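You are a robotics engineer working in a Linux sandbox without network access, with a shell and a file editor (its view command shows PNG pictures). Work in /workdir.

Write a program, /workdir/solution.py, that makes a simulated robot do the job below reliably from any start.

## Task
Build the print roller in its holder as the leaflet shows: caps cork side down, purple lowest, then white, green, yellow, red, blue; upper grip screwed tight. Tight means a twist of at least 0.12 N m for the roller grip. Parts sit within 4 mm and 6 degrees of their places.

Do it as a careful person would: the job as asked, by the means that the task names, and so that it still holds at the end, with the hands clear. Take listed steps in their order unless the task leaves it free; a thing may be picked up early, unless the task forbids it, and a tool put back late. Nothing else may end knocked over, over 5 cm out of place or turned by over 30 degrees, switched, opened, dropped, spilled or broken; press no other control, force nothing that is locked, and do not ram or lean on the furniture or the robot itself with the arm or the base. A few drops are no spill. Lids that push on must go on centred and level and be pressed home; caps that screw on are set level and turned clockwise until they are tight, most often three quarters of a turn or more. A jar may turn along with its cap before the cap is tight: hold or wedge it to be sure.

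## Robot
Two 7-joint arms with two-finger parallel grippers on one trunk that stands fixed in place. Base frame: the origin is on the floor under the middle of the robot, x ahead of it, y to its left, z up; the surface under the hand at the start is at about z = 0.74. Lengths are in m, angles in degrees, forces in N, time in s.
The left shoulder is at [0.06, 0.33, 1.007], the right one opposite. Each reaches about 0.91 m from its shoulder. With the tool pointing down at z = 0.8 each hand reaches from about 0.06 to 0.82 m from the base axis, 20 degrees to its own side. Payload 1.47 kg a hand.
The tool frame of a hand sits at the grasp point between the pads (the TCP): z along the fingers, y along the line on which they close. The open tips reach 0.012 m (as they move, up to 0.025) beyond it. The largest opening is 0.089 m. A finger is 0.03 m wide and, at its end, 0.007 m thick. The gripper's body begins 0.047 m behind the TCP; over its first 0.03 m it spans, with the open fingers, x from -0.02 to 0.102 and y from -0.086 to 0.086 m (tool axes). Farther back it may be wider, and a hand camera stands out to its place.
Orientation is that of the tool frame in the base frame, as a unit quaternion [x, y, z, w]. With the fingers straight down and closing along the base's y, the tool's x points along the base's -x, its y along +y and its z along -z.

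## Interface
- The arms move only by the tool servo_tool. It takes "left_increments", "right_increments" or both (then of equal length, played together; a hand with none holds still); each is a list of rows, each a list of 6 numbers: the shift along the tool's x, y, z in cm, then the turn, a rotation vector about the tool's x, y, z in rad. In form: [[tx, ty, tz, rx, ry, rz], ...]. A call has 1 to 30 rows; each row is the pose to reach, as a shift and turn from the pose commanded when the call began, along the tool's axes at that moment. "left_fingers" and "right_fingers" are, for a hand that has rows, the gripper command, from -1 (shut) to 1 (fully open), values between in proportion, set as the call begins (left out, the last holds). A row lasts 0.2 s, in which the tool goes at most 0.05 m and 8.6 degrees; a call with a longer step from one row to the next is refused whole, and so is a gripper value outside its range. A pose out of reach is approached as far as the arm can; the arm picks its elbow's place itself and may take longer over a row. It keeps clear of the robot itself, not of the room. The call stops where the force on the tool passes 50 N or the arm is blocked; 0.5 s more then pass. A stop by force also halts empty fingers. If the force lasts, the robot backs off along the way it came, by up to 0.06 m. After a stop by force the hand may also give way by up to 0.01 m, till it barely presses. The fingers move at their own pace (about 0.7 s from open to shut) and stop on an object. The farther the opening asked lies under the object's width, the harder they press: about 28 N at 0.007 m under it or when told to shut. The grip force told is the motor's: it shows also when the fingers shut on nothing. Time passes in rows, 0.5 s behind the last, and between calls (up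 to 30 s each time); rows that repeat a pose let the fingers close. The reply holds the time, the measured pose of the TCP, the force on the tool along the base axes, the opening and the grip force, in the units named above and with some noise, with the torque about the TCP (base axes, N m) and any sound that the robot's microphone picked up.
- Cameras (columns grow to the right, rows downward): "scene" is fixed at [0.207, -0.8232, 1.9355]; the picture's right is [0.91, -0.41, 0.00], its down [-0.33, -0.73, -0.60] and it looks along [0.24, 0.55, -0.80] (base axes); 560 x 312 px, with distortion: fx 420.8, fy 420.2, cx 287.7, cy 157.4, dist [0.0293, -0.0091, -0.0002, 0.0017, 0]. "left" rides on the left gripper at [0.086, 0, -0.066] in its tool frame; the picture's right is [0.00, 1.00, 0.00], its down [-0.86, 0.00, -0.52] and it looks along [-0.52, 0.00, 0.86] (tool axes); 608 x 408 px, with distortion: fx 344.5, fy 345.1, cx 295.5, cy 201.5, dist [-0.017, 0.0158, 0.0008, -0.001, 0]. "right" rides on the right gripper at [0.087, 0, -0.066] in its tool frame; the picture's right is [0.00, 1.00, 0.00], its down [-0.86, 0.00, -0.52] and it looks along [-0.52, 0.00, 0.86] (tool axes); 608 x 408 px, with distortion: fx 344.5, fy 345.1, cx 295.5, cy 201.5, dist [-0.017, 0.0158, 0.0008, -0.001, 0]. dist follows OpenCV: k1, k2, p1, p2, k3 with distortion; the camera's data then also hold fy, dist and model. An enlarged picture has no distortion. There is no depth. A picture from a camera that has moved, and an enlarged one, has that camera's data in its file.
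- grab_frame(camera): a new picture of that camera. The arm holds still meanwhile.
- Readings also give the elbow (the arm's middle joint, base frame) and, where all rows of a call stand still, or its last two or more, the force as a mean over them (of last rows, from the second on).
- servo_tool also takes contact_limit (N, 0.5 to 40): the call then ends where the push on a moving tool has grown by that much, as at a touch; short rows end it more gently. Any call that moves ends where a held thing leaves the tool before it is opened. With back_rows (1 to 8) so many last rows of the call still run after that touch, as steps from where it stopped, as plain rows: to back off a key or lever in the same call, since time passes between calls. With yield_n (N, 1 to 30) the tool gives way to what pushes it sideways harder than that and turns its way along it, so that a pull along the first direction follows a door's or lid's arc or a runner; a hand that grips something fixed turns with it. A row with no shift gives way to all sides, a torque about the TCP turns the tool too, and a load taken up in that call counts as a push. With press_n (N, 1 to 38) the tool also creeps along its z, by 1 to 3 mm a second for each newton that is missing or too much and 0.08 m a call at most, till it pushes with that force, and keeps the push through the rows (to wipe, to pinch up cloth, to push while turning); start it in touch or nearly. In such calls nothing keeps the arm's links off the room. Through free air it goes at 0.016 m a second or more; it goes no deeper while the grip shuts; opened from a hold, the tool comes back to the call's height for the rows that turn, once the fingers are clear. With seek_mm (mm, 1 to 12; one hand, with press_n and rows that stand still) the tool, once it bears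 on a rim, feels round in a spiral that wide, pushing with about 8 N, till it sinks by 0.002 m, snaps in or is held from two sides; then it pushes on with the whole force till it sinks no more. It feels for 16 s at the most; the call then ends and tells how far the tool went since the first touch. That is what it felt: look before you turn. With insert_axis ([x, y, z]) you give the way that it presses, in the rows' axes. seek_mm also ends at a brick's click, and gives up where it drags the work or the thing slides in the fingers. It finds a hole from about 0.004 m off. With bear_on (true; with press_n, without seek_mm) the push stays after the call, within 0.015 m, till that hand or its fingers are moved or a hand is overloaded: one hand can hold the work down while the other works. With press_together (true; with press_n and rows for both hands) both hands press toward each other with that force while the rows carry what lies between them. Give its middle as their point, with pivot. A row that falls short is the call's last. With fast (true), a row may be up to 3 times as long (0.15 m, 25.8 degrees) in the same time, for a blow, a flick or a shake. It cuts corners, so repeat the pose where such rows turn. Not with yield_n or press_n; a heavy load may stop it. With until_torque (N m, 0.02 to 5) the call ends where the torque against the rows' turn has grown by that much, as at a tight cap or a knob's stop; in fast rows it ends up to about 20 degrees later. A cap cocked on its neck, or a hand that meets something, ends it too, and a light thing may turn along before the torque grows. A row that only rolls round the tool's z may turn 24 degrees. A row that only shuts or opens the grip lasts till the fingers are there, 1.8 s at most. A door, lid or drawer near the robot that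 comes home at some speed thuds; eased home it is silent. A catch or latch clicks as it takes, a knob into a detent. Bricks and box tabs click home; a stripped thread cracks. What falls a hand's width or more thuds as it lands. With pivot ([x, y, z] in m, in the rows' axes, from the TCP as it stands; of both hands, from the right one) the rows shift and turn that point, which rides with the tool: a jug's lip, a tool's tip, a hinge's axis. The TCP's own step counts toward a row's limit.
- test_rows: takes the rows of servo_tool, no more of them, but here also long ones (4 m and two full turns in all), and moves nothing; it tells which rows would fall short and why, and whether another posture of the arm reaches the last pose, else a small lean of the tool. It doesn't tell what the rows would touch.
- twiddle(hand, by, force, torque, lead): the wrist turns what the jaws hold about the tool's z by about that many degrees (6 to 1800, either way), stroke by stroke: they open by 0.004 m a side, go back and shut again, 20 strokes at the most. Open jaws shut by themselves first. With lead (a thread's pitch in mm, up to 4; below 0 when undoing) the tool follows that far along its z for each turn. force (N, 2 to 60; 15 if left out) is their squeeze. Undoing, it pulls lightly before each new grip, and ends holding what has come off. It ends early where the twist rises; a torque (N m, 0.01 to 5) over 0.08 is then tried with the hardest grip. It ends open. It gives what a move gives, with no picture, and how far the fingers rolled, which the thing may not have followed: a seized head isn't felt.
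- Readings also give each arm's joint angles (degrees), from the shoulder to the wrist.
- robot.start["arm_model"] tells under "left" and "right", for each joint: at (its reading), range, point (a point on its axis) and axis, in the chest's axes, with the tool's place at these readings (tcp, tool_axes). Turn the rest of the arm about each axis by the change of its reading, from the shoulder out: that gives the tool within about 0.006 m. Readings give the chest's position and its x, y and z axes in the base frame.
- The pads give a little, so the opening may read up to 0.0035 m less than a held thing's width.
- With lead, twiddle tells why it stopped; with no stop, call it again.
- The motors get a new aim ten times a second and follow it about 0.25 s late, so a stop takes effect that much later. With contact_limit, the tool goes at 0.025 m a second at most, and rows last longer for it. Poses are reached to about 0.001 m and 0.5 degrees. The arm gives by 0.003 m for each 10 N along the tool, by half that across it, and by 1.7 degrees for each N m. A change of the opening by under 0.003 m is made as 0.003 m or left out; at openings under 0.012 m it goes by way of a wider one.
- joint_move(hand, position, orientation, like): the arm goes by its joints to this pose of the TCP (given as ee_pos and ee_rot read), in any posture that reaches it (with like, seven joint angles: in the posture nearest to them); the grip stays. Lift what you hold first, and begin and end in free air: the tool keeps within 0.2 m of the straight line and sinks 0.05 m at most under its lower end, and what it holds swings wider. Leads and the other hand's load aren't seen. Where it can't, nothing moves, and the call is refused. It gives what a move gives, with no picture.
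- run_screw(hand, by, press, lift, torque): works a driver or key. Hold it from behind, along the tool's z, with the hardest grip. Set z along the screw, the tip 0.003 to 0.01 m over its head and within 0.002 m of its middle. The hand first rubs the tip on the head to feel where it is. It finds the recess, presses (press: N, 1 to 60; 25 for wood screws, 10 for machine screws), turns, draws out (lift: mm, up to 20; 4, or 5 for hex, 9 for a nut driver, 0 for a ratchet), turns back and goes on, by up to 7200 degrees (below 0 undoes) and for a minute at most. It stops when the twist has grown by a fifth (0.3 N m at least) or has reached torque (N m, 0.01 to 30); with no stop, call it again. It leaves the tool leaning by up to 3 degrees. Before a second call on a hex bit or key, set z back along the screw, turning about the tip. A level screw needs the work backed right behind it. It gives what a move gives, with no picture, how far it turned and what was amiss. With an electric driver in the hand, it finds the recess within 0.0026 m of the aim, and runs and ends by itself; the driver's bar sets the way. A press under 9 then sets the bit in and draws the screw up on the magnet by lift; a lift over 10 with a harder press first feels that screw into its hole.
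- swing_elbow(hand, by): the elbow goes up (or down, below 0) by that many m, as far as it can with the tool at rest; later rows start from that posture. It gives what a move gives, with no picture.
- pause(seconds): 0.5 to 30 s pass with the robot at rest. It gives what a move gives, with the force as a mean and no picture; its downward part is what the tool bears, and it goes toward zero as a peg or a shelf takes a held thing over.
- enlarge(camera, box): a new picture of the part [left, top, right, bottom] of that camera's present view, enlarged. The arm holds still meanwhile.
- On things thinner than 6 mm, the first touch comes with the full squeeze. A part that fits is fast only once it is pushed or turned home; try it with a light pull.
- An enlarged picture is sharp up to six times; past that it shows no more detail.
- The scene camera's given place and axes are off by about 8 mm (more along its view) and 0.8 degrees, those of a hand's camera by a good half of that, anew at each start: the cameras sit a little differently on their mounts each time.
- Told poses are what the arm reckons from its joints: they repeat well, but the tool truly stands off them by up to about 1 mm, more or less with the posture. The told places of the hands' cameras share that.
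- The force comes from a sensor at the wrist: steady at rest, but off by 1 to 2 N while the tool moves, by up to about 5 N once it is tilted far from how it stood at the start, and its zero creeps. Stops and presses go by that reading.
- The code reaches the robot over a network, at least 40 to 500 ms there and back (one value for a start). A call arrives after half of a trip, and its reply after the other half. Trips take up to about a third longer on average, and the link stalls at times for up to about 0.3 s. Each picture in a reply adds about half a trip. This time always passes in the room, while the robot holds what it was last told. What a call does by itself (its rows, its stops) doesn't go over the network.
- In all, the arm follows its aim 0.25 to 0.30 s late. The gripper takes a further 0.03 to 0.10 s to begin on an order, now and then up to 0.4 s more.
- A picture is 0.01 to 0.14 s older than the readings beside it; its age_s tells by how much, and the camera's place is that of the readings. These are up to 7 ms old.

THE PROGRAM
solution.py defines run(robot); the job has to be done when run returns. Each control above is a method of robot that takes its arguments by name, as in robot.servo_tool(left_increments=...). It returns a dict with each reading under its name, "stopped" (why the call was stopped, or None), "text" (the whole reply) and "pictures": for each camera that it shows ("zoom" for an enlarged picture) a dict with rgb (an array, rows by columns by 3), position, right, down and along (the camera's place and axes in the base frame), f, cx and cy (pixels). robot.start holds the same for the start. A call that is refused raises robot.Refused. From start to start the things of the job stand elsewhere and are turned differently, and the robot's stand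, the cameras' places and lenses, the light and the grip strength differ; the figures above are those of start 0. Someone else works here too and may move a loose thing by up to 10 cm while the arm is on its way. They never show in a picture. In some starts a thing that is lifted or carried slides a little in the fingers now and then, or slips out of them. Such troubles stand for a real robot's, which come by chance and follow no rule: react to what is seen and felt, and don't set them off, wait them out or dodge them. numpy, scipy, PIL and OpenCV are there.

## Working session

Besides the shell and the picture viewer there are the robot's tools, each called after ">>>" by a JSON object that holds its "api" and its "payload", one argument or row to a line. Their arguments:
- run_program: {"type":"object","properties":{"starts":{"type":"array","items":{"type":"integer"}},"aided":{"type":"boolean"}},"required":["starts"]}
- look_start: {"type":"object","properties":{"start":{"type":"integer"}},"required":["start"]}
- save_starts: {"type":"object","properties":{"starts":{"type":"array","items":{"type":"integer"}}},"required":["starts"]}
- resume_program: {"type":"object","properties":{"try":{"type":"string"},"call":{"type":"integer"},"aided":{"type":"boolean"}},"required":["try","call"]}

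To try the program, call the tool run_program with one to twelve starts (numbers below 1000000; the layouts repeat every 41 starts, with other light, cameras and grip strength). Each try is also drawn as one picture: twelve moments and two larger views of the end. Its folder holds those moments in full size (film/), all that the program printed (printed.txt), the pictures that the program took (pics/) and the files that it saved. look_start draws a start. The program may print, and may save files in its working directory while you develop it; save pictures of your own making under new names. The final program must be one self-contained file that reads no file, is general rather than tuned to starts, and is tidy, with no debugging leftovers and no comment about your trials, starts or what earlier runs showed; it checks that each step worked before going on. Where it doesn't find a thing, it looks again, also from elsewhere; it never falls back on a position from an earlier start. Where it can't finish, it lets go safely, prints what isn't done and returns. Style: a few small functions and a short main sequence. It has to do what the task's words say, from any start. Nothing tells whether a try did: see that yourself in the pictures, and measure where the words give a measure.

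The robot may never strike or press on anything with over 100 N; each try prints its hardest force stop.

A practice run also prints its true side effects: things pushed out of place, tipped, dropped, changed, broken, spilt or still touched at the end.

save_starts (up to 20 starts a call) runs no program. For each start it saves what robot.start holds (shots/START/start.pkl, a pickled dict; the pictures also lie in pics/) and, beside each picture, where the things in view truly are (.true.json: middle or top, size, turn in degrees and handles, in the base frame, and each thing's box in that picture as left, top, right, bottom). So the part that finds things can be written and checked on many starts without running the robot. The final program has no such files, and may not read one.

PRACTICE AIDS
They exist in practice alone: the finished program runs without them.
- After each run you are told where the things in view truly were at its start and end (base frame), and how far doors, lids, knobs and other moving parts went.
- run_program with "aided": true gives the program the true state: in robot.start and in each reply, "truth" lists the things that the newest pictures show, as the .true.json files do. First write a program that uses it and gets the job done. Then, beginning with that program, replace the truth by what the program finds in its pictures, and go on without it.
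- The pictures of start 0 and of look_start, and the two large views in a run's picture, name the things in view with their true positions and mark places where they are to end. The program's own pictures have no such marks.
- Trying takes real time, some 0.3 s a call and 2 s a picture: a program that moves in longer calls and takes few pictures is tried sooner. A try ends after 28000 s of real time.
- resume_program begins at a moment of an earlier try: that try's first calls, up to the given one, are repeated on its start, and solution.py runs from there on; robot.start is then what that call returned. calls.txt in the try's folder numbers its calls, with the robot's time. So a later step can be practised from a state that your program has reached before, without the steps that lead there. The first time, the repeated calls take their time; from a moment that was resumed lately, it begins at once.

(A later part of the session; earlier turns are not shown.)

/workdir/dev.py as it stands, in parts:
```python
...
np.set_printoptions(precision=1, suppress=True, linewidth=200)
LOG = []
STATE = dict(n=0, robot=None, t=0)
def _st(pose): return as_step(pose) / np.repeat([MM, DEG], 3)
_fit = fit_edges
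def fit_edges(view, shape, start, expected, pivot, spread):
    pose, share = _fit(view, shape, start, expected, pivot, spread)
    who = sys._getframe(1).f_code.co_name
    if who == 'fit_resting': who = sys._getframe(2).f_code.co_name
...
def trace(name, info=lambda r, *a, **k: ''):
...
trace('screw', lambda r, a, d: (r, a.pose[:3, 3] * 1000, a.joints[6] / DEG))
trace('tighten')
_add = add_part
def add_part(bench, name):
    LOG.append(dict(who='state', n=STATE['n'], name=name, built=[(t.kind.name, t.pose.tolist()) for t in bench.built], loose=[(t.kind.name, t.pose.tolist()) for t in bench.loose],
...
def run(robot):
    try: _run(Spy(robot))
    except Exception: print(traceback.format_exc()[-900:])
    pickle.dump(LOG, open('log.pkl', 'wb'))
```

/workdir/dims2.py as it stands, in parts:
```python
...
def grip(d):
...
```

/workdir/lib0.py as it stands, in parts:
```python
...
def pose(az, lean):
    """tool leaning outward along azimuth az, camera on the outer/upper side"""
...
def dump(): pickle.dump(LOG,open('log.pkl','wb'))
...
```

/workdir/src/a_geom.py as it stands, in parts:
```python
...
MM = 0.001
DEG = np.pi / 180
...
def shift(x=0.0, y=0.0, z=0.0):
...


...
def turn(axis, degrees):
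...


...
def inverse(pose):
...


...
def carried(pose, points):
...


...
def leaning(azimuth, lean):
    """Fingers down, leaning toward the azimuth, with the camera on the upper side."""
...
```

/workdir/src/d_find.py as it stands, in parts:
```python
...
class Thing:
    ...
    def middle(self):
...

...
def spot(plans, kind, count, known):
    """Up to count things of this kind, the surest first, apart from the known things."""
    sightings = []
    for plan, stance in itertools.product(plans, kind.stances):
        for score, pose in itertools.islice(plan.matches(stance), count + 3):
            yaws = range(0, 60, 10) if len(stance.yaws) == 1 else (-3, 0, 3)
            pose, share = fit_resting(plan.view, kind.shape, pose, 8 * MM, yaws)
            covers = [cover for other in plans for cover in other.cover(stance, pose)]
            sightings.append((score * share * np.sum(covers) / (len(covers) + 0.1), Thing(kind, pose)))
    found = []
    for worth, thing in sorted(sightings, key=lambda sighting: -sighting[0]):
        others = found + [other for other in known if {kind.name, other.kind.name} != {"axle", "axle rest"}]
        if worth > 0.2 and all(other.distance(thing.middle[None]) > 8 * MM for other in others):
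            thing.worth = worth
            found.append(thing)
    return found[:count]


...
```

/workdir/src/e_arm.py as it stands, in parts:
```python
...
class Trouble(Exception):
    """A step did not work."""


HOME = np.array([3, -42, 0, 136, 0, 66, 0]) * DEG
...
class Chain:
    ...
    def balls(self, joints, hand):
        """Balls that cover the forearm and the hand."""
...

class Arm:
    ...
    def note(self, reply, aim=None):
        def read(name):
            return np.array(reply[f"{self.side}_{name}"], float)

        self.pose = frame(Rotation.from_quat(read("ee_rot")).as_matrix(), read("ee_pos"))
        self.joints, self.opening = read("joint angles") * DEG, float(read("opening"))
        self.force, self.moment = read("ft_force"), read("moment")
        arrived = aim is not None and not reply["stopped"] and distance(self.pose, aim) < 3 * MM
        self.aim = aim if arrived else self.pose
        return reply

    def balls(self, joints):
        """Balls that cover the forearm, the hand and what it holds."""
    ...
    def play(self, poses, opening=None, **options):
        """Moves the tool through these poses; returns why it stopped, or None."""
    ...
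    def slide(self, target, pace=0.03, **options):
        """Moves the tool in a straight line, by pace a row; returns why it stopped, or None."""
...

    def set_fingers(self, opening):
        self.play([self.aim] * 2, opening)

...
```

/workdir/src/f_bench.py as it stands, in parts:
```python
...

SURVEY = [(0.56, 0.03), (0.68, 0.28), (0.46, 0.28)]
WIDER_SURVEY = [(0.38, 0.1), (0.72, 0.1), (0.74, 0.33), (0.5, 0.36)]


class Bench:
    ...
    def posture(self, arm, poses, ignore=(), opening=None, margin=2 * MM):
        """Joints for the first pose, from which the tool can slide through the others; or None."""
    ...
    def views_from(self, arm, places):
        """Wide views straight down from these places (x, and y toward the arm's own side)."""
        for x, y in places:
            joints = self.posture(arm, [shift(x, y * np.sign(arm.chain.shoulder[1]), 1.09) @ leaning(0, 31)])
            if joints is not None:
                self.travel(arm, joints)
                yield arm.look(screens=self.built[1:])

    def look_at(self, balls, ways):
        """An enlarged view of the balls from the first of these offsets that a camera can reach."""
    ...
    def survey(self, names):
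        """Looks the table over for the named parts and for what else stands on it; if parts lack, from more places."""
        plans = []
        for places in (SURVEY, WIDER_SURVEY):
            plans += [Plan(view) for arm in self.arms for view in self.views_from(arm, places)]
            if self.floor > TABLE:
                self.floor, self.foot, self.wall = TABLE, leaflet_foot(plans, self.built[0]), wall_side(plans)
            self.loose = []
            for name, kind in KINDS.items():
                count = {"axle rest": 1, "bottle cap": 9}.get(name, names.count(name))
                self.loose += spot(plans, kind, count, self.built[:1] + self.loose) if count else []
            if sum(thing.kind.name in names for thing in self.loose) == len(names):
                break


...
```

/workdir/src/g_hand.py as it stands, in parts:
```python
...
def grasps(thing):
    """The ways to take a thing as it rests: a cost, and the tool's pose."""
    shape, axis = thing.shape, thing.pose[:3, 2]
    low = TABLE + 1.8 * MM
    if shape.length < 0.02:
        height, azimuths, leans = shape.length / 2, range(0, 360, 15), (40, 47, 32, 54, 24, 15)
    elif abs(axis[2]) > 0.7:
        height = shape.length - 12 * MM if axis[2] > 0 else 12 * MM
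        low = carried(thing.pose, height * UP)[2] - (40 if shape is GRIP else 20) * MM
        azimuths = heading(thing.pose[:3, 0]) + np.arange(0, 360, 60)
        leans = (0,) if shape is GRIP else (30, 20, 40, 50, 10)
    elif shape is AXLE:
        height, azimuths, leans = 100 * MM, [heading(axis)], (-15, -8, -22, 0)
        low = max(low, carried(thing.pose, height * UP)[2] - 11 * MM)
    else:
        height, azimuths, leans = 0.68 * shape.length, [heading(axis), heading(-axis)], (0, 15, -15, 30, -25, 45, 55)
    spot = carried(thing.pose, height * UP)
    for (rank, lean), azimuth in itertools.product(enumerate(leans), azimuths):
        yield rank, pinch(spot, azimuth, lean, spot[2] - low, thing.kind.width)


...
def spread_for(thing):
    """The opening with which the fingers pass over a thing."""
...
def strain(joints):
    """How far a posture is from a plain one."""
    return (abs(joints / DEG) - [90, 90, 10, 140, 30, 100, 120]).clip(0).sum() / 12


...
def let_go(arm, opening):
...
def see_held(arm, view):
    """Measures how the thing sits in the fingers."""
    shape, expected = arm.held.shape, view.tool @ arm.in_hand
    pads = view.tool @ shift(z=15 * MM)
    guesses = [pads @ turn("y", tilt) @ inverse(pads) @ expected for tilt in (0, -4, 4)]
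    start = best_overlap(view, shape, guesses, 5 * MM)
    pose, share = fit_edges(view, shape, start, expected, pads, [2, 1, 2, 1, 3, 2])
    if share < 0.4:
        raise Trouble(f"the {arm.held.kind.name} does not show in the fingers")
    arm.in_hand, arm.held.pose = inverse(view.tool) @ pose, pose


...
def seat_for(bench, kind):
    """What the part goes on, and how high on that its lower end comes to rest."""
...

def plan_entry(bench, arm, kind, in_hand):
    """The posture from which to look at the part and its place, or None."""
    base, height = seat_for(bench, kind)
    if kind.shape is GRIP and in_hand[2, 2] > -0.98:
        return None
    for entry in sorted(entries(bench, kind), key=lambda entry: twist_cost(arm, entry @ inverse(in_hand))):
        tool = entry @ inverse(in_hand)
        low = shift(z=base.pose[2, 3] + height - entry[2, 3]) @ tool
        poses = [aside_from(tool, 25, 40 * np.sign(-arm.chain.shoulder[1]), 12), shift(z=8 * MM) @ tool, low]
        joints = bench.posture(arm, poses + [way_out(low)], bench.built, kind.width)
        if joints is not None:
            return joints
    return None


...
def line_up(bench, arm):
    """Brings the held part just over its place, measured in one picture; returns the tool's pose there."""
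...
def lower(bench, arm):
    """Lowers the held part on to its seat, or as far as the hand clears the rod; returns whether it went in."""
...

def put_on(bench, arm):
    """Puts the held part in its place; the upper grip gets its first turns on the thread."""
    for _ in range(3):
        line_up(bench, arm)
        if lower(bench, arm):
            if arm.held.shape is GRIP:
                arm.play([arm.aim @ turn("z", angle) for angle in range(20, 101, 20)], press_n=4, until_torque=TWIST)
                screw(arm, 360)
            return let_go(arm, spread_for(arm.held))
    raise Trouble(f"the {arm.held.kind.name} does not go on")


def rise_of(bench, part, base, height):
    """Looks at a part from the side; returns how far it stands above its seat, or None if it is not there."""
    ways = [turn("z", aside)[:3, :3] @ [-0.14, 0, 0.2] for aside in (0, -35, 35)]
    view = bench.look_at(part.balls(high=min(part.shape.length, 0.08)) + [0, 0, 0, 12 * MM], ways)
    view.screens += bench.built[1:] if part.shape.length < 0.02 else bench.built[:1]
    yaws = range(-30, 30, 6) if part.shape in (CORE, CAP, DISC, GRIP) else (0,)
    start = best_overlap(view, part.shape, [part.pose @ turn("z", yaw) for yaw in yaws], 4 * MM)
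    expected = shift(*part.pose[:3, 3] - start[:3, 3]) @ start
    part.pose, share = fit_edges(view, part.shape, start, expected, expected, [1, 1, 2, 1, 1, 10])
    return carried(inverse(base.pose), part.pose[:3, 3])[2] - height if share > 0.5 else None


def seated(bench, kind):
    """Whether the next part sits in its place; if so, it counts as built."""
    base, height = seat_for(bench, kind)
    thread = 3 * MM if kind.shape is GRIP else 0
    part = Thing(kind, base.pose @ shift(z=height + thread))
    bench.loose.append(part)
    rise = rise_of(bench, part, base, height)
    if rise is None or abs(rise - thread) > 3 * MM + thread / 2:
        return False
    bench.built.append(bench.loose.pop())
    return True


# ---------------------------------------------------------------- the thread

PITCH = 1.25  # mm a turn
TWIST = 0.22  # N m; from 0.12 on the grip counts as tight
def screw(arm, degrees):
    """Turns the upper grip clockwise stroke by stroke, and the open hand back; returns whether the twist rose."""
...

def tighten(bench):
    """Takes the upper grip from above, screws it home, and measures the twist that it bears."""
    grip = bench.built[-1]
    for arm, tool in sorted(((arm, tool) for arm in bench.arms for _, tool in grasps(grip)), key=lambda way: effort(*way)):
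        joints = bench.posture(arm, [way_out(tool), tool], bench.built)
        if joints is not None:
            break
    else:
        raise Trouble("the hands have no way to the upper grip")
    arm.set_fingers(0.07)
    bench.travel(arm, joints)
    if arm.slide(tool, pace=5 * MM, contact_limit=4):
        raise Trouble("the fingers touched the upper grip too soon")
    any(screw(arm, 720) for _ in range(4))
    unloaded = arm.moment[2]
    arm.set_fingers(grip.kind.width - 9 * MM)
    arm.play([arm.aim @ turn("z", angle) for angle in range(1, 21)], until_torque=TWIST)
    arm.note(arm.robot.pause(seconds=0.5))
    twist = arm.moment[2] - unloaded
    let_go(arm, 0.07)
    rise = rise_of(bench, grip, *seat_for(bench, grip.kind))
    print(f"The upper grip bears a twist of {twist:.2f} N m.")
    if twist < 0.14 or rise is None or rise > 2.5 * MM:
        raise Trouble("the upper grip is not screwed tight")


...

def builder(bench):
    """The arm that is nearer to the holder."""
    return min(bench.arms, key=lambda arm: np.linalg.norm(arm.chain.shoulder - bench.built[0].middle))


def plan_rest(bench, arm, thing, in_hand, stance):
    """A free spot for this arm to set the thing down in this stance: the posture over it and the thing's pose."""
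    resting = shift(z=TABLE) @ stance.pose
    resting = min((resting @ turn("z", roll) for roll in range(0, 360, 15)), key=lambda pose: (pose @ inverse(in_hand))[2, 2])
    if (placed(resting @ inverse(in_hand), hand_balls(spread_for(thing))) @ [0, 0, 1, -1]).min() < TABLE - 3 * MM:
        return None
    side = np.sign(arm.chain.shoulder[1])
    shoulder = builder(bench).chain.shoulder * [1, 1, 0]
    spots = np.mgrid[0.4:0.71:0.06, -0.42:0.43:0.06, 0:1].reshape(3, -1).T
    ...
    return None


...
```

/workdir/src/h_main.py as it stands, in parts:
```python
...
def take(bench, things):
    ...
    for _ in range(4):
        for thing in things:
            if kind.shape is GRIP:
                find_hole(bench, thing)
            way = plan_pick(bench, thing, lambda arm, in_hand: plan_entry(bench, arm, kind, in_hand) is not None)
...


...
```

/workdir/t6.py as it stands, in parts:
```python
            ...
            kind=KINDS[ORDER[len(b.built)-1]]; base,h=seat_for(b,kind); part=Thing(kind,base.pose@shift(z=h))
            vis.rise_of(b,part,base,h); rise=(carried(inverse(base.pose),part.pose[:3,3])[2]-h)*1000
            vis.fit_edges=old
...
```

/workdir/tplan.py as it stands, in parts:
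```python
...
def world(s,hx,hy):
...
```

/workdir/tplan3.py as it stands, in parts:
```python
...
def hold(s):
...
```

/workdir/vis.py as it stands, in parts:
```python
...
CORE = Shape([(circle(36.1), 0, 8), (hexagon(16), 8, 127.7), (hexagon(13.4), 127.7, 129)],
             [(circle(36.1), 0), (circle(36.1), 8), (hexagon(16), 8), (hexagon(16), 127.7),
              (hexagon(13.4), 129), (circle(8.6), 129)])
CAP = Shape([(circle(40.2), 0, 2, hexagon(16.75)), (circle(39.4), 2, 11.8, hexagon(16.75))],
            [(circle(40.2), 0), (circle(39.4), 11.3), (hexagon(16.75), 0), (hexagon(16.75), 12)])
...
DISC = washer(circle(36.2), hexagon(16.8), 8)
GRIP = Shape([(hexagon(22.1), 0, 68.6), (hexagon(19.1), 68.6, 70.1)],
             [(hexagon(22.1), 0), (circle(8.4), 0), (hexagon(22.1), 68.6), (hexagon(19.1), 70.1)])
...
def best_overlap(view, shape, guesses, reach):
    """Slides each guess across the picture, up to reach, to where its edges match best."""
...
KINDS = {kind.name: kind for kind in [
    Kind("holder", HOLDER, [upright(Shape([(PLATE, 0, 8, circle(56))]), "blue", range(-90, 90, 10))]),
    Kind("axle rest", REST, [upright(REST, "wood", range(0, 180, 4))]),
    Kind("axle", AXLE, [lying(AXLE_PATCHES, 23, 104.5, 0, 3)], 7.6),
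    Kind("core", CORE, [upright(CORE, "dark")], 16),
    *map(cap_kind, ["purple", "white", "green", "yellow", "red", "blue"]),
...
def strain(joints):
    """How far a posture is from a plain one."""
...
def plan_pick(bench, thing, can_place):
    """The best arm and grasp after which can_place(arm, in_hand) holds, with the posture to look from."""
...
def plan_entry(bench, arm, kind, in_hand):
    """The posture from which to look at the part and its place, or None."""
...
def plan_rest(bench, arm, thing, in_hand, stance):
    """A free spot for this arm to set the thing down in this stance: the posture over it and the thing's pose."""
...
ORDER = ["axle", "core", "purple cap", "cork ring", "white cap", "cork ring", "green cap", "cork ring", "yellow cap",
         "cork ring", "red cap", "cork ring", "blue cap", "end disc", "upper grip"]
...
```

```bash
cd /workdir && python3 - <<'EOF'
def sub(f,a,b):
    s=open(f).read(); assert s.count(a)==1,(f,a,s.count(a)); open(f,'w').write(s.replace(a,b))
D,F,G,H='src/d_find.py','src/f_bench.py','src/g_hand.py','src/h_main.py'
# rare stances
sub(D,"""            sightings.append((score * share * np.sum(covers) / (len(covers) + 0.1), Thing(kind, pose)))""",
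"""            odds = 1 if stance is kind.stances[0] else 0.7
            sightings.append((odds * score * share * np.sum(covers) / (len(covers) + 0.1), Thing(kind, pose)))""")
# survey places
sub(F,'''SURVEY = [(0.56, 0.03), (0.68, 0.28), (0.46, 0.28)]
WIDER_SURVEY = [(0.38, 0.1), (0.72, 0.1), (0.74, 0.33), (0.5, 0.36)]
''','''SURVEY = [(x, side * y) for side in (1, -1) for x, y in [(0.56, 0.03), (0.68, 0.28), (0.46, 0.28)]]
WIDER_SURVEY = [(x, side * y) for side in (1, -1) for x, y in [(0.38, 0.1), (0.72, 0.1), (0.74, 0.33), (0.5, 0.36)]]
''')
sub(F,'''        """Wide views straight down from these places (x, and y toward the arm's own side)."""
        for x, y in places:
            joints = self.posture(arm, [shift(x, y * np.sign(arm.chain.shoulder[1]), 1.09) @ leaning(0, 31)])
            if joints is not None:''','''        """Wide views straight down from those of the places (x, y) that lie on the arm's side."""
        for x, y in places:
            joints = self.posture(arm, [shift(x, y, 1.09) @ leaning(0, 31)]) if y * arm.chain.shoulder[1] > 0 else None
            if joints is not None:''')
sub(F,'''        for places in (SURVEY, WIDER_SURVEY):''','''        for places in (SURVEY + self.sought, WIDER_SURVEY):''')
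sub(F,'''did not work
''','''did not work
        self.sought = []  # the place over the part that was last sought
''')
sub(H,'''        for thing in things:
            if kind''','''        for thing in things:
            bench.sought = [np.clip(thing.middle[:2], [0.4, -0.45], [0.72, 0.38])]
            if kind''')
# the grip
sub(G,"(40 if shape is GRIP else 20)","(46 if shape is GRIP else 20)")
sub(G,"expected, pads, [2, 1, 2, 1, 3, 2])","expected, pads, [2, 1, 2, 1, 0.7 if shape is GRIP else 3, 2])")
sub(G,"if kind.shape is GRIP and in_hand[2, 2] > -0.98:","if kind.shape is GRIP and (in_hand[2, 2] > -0.98 or arm is not builder(bench)):")
s=open(G).read()
a=s.index('def builder'); b=s.index('def plan_rest'); bl=s[a:b]; s=s[:a]+s[b:]
a=s.index('def plan_entry'); s=s[:a]+bl+s[a:]
a=s.index('def put_on'); b=s.index('# ---------------------------------------------------------------- the thread')
s=s[:a]+'''def put_on(bench, arm):
    """Puts the held part in its place; the upper grip gets its first turns on the thread."""
    for _ in range(3):
        line_up(bench, arm)
        if start_thread(bench, arm) if arm.held.shape is GRIP else lower(bench, arm):
            return let_go(arm, spread_for(arm.held))
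    raise Trouble(f"the {arm.held.kind.name} does not go on")


def rise_of(bench, part):
    """Looks at a part from the side; returns how far it stands above its seat, or None if it is not there."""
    base, height = seat_for(bench, part.kind)
    *others, below = [other for other in bench.built if other is not part]
    ways = [turn("z", aside)[:3, :3] @ [-0.14, 0, 0.2] for aside in (0, -35, 35)]
    view = bench.look_at(part.balls(high=min(part.shape.length, 0.08)) + [0, 0, 0, 12 * MM], ways)
    view.screens += others[1:]
    uncovered = fit_edges(view, below.shape, below.pose, below.pose, below.pose, [1, 1, 1, 1, 1, 5])[1]
    view.screens.append(below)
    yaws = range(-30, 30, 6) if part.shape in (CORE, CAP, DISC, GRIP) else (0,)
    start = best_overlap(view, part.shape, [part.pose @ turn("z", yaw) for yaw in yaws], 4 * MM)
    expected = shift(*part.pose[:3, 3] - start[:3, 3]) @ start
    part.pose, share = fit_edges(view, part.shape, start, expected, expected, [1, 1, 2, 1, 1, 10])
    return carried(inverse(base.pose), part.pose[:3, 3])[2] - height if share > max(0.45, uncovered - 0.1) else None


def seated(bench, kind):
    """Whether the next part sits in its place; if so, it counts as built."""
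    base, height = seat_for(bench, kind)
    thread = 3 * MM if kind.shape is GRIP else 0
    part = Thing(kind, base.pose @ shift(z=height + thread))
    bench.loose.append(part)
    rise = rise_of(bench, part)
    if rise is None or abs(rise - thread) > 3 * MM + thread / 2:
        return False
    bench.built.append(bench.loose.pop())
    return True


'''+s[b:]
s=s.replace('''def tighten(bench):''','''def start_thread(bench, arm):
    """Sets the upper grip on the rod and turns it on; returns whether a light pull then lifts the roller."""
    above, unloaded = arm.aim, arm.weigh()
    if not lower(bench, arm):
        return False
    arm.play([arm.aim @ turn("z", angle) for angle in range(20, 101, 20)], press_n=4, until_torque=TWIST)
    arm.slide(shift(z=7 * MM) @ arm.aim, pace=1.5 * MM)
    if arm.weigh() - unloaded < 0.55:
        arm.slide(shift(z=5 * MM) @ above, pace=0.01)
        return False
    arm.slide(shift(z=-7 * MM) @ arm.aim, pace=1.5 * MM, contact_limit=4)
    screw(arm, 360)
    return True


def tighten(bench):''')
s=s.replace('''    unloaded = arm.moment[2]
    arm.set_fingers(grip.kind.width - 9 * MM)
    arm.play([arm.aim @ turn("z", angle) for angle in range(1, 21)], until_torque=TWIST)
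    arm.note(arm.robot.pause(seconds=0.5))
    twist = arm.moment[2] - unloaded
    let_go(arm, 0.07)
    rise = rise_of(bench, grip, *seat_for(bench, grip.kind))
    print(f"The upper grip bears a twist of {twist:.2f} N m.")
    if twist < 0.14 or rise is None or rise > 2.5 * MM:
''','''    arm.set_fingers(grip.kind.width - 9 * MM)
    stopped = arm.play([arm.aim @ turn("z", angle) for angle in range(1, 21)], until_torque=TWIST)
    let_go(arm, 0.07)
    rise = rise_of(bench, grip)
    if "torque" not in (stopped or "") or rise is None or rise > 2.5 * MM:
''').replace("screws it home, and measures the twist that it bears.","screws it home, and checks that it bears the twist there.")
s=s.replace("return (abs(joints / DEG) - [90, 90, 10, 140, 30, 100, 120]).clip(0).sum() / 12","return (abs(joints / DEG) - [90, 90, 10, 150, 30, 100, 120]).clip(0).sum() / 10")
open(G,'w').write(s)
E='src/e_arm.py'
sub(E,'''        self.force, self.moment = read("ft_force"), read("moment")
''','''        self.force = read("ft_force")
''')
sub(E,'''    def set_fingers(''','''    def weigh(self):
        """The downward force on the tool at rest."""
        self.note(self.robot.pause(seconds=1), self.aim)
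        return -self.force[2]

    def set_fingers(''')
# dev output to a file
s=open('dev.py').read()
s=s.replace("LOG = []\n","LOG = []\nimport builtins\nTR = []\ndef print(*a):\n    TR.append(' '.join(map(str, a)))\n    if sys._getframe(1).f_code.co_name in ('run', 'body'): builtins.print(f'[{STATE[\"n\"]}]', *a)\n")
s=s.replace("    pickle.dump(LOG, open('log.pkl', 'wb'))","    pickle.dump(LOG, open('log.pkl', 'wb')); open('trace.txt', 'w').write('\\n'.join(TR) + '\\n')")
s=s.replace("trace('tighten')","trace('tighten')\ntrace('Arm.weigh', lambda r, a: r)\ntrace('start_thread', lambda r, *a: r)")
open('dev.py','w').write(s)
EOF
./mk.sh; sed -i 's/vis.rise_of(b,part,base,h)/vis.rise_of(b,part)/; s/D\[kind.name.split()\[-1\]+.*append((sh\[-1\],rise,s0,sh\[-1\]-s0))/D[kind.name.split()[-1],tag].append((sh[-1],rise,sh[-2],sh[-1]-sh[-2]))/' t6.py; python3 t6.py 022; tail -5 dev.py
```

```text
('axle', 'true') 8 share [0.87 0.9  0.97 0.98] rise [0.86 1.12 1.64] best within 0.98 s0 [0.76 0.79 0.82] diff [0.09 0.16 0.22]
('cap', 'absent') 44 share [0.25 0.29 0.52 0.65] rise [-6.57 -3.7   0.2 ] best within 0.45 s0 [0.86 0.97 1.  ] diff [-0.7  -0.46 -0.33]
('cap', 'true') 43 share [0.62 0.66 0.81 0.95] rise [-0.76  0.27  1.23] best within 0.95 s0 [0.17 0.34 0.6 ] diff [0.07 0.48 0.71]
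('core', 'absent') 8 share [0.13 0.14 0.19 0.28] rise [-0.43  4.83  5.76] best within 0.28 s0 [0.62 0.68 0.71] diff [-0.53 -0.48 -0.41]
('core', 'true') 8 share [0.86 0.88 0.93 0.98] rise [-1.35 -0.74  0.14] best within 0.98 s0 [0.2  0.22 0.26] diff [0.65 0.7  0.74]
('disc', 'absent') 7 share [0.49 0.49 0.5  0.53] rise [-4.01 -3.65 -2.51] best within 0.0 s0 [0.75 0.88 0.93] diff [-0.44 -0.36 -0.26]
('disc', 'true') 7 share [0.9  0.91 0.93 0.98] rise [-0.96 -0.35 -0.14] best within 0.98 s0 [0.57 0.58 0.76] diff [0.16 0.34 0.41]
('grip', 'absent') 7 share [0.25 0.26 0.31 0.4 ] rise [-1.33  0.47  2.1 ] best within 0.4 s0 [0.9  0.94 0.98] diff [-0.69 -0.63 -0.54]
('ring', 'absent') 36 share [0.14 0.15 0.2  0.43] rise [-3.94 -2.5   2.75] best within 0.38 s0 [0.62 0.8  0.95] diff [-0.79 -0.58 -0.29]
('ring', 'true') 36 share [0.92 0.95 0.98 1.  ] rise [-0.64  0.31  1.55] best within 1.0 s0 [0.37 0.74 0.87] diff [0.12 0.23 0.6 ]
_run = run
def run(robot):
    try: _run(Spy(robot))
    except Exception: print(traceback.format_exc()[-900:])
    pickle.dump(LOG, open('log.pkl', 'wb')); open('trace.txt', 'w').write('\n'.join(TR) + '\n')
```

```bash
cd /workdir && cat > tplan2.py <<'EOF'
from tplan3 import *
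for s in map(int,sys.argv[1:]):
  print(s,hold(s),end=' '); t0=time.time()
  for spin in (0,90,180,270):
    b=world(s,*hold(s))
    for name in ORDER[:-1]:
        ths=[t for t in b.loose if t.kind.name==name]; kind=KINDS[name]
        base,h=seat_for(b,kind); b.built.append(Thing(kind,base.pose@shift(z=h)))
        if ths: b.loose.remove(ths[0])
    ths=[t for t in b.loose if t.kind.name=='upper grip']
    if not ths: continue
    th=ths[0]; kind=th.kind
    c=shift(*th.middle); th.pose=c@turn('z',spin)@inverse(c)@th.pose
    out='FAIL'; n=0; worst=0
    for _ in range(4):
        way=plan_pick(b,th,lambda arm,ih:plan_entry(b,arm,kind,ih) is not None)
        if way: out='ok'; break
        for stance in sorted(kind.stances, key=lambda stance: -stance.pose[2, 2]):
            way = plan_pick(b, th, lambda arm, in_hand: plan_rest(b, arm, th, in_hand, stance))
            if way:
                ih=inverse(way[1])@th.pose
                q,th.pose=plan_rest(b,way[0],th,ih,stance); n+=1; worst=max(worst,strain(q),strain(way[2])); break
    print(out,n,f'{worst:.0f}',end='; ')
  print(round(time.time()-t0),flush=True)
EOF
(OMP_NUM_THREADS=1 python3 tplan2.py $(seq 0 14) > v/p1.txt &  OMP_NUM_THREADS=1 python3 tplan2.py $(seq 15 29) > v/p2.txt; wait); cat v/p1.txt v/p2.txt
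```

```text
0 (0.638, 0.005) ok 1 0; ok 1 0; ok 1 1; ok 1 1; 4
1 (0.588, 0.055) ok 1 0; ok 1 0; ok 1 1; ok 1 0; 4
2 (0.638, 0.10500000000000001) ok 2 0; ok 2 0; ok 1 0; ok 2 5; 6
3 (0.588, -0.045000000000000005) ok 1 2; ok 1 0; ok 1 0; ok 1 2; 7
4 (0.638, 0.005) ok 1 0; ok 1 0; ok 1 0; ok 1 5; 5
5 (0.588, 0.055) ok 1 2; ok 1 1; ok 1 0; ok 1 0; 4
6 (0.588, 0.055) ok 1 1; ok 1 0; ok 1 0; ok 1 2; 7
7 (0.588, -0.045000000000000005) ok 1 0; ok 1 5; ok 1 0; ok 1 0; 6
8 (0.588, 0.15500000000000003) ok 1 0; ok 1 1; ok 1 0; ok 1 0; 3
9 (0.588, -0.045000000000000005) ok 2 0; ok 1 0; ok 1 1; ok 1 0; 8
10 (0.588, 0.055) ok 2 0; ok 1 0; ok 2 5; ok 1 5; 7
11 (0.588, 0.055) ok 2 0; ok 1 0; ok 2 4; ok 1 5; 8
12 (0.588, 0.055) ok 1 1; ok 1 0; ok 1 0; ok 1 5; 6
13 (0.588, -0.045000000000000005) ok 1 5; ok 1 0; ok 1 0; ok 1 0; 6
14 (0.588, -0.095) ok 1 1; ok 1 0; ok 2 0; ok 1 0; 5
15 (0.588, 0.055) ok 2 0; ok 2 0; ok 1 0; ok 1 0; 7
16 (0.588, 0.055) ok 2 0; ok 1 5; ok 1 5; ok 2 0; 9
17 (0.588, 0.055) ok 1 0; ok 1 0; ok 1 1; ok 1 1; 4
18 (0.588, 0.055) ok 1 0; ok 1 0; ok 1 0; ok 1 5; 5
19 (0.588, 0.15500000000000003) ok 1 0; ok 2 0; ok 1 0; ok 1 5; 7
20 (0.638, 0.005) ok 1 0; ok 1 2; ok 2 0; ok 2 0; 8
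21 (0.588, 0.055) ok 1 0; ok 1 5; ok 1 0; ok 2 0; 8
22 (0.638, 0.005) ok 1 0; ok 2 0; ok 2 0; ok 1 3; 7
23 (0.588, 0.055) ok 1 1; ok 2 0; ok 2 0; ok 1 0; 8
24 (0.638, 0.10500000000000001) ok 2 0; ok 1 0; ok 1 0; ok 2 0; 7
25 (0.588, -0.045000000000000005) ok 1 0; ok 2 0; ok 1 0; ok 2 5; 5
26 (0.588, 0.055) ok 2 0; ok 2 5; ok 1 5; ok 1 0; 6
27 (0.588, 0.005) ok 1 2; ok 1 1; ok 1 0; ok 2 0; 11
28 (0.638, 0.10500000000000001) ok 1 1; ok 1 0; ok 1 0; ok 1 1; 3
29 (0.588, 0.055) ok 2 0; ok 1 0; ok 1 2; ok 1 0; 6
```

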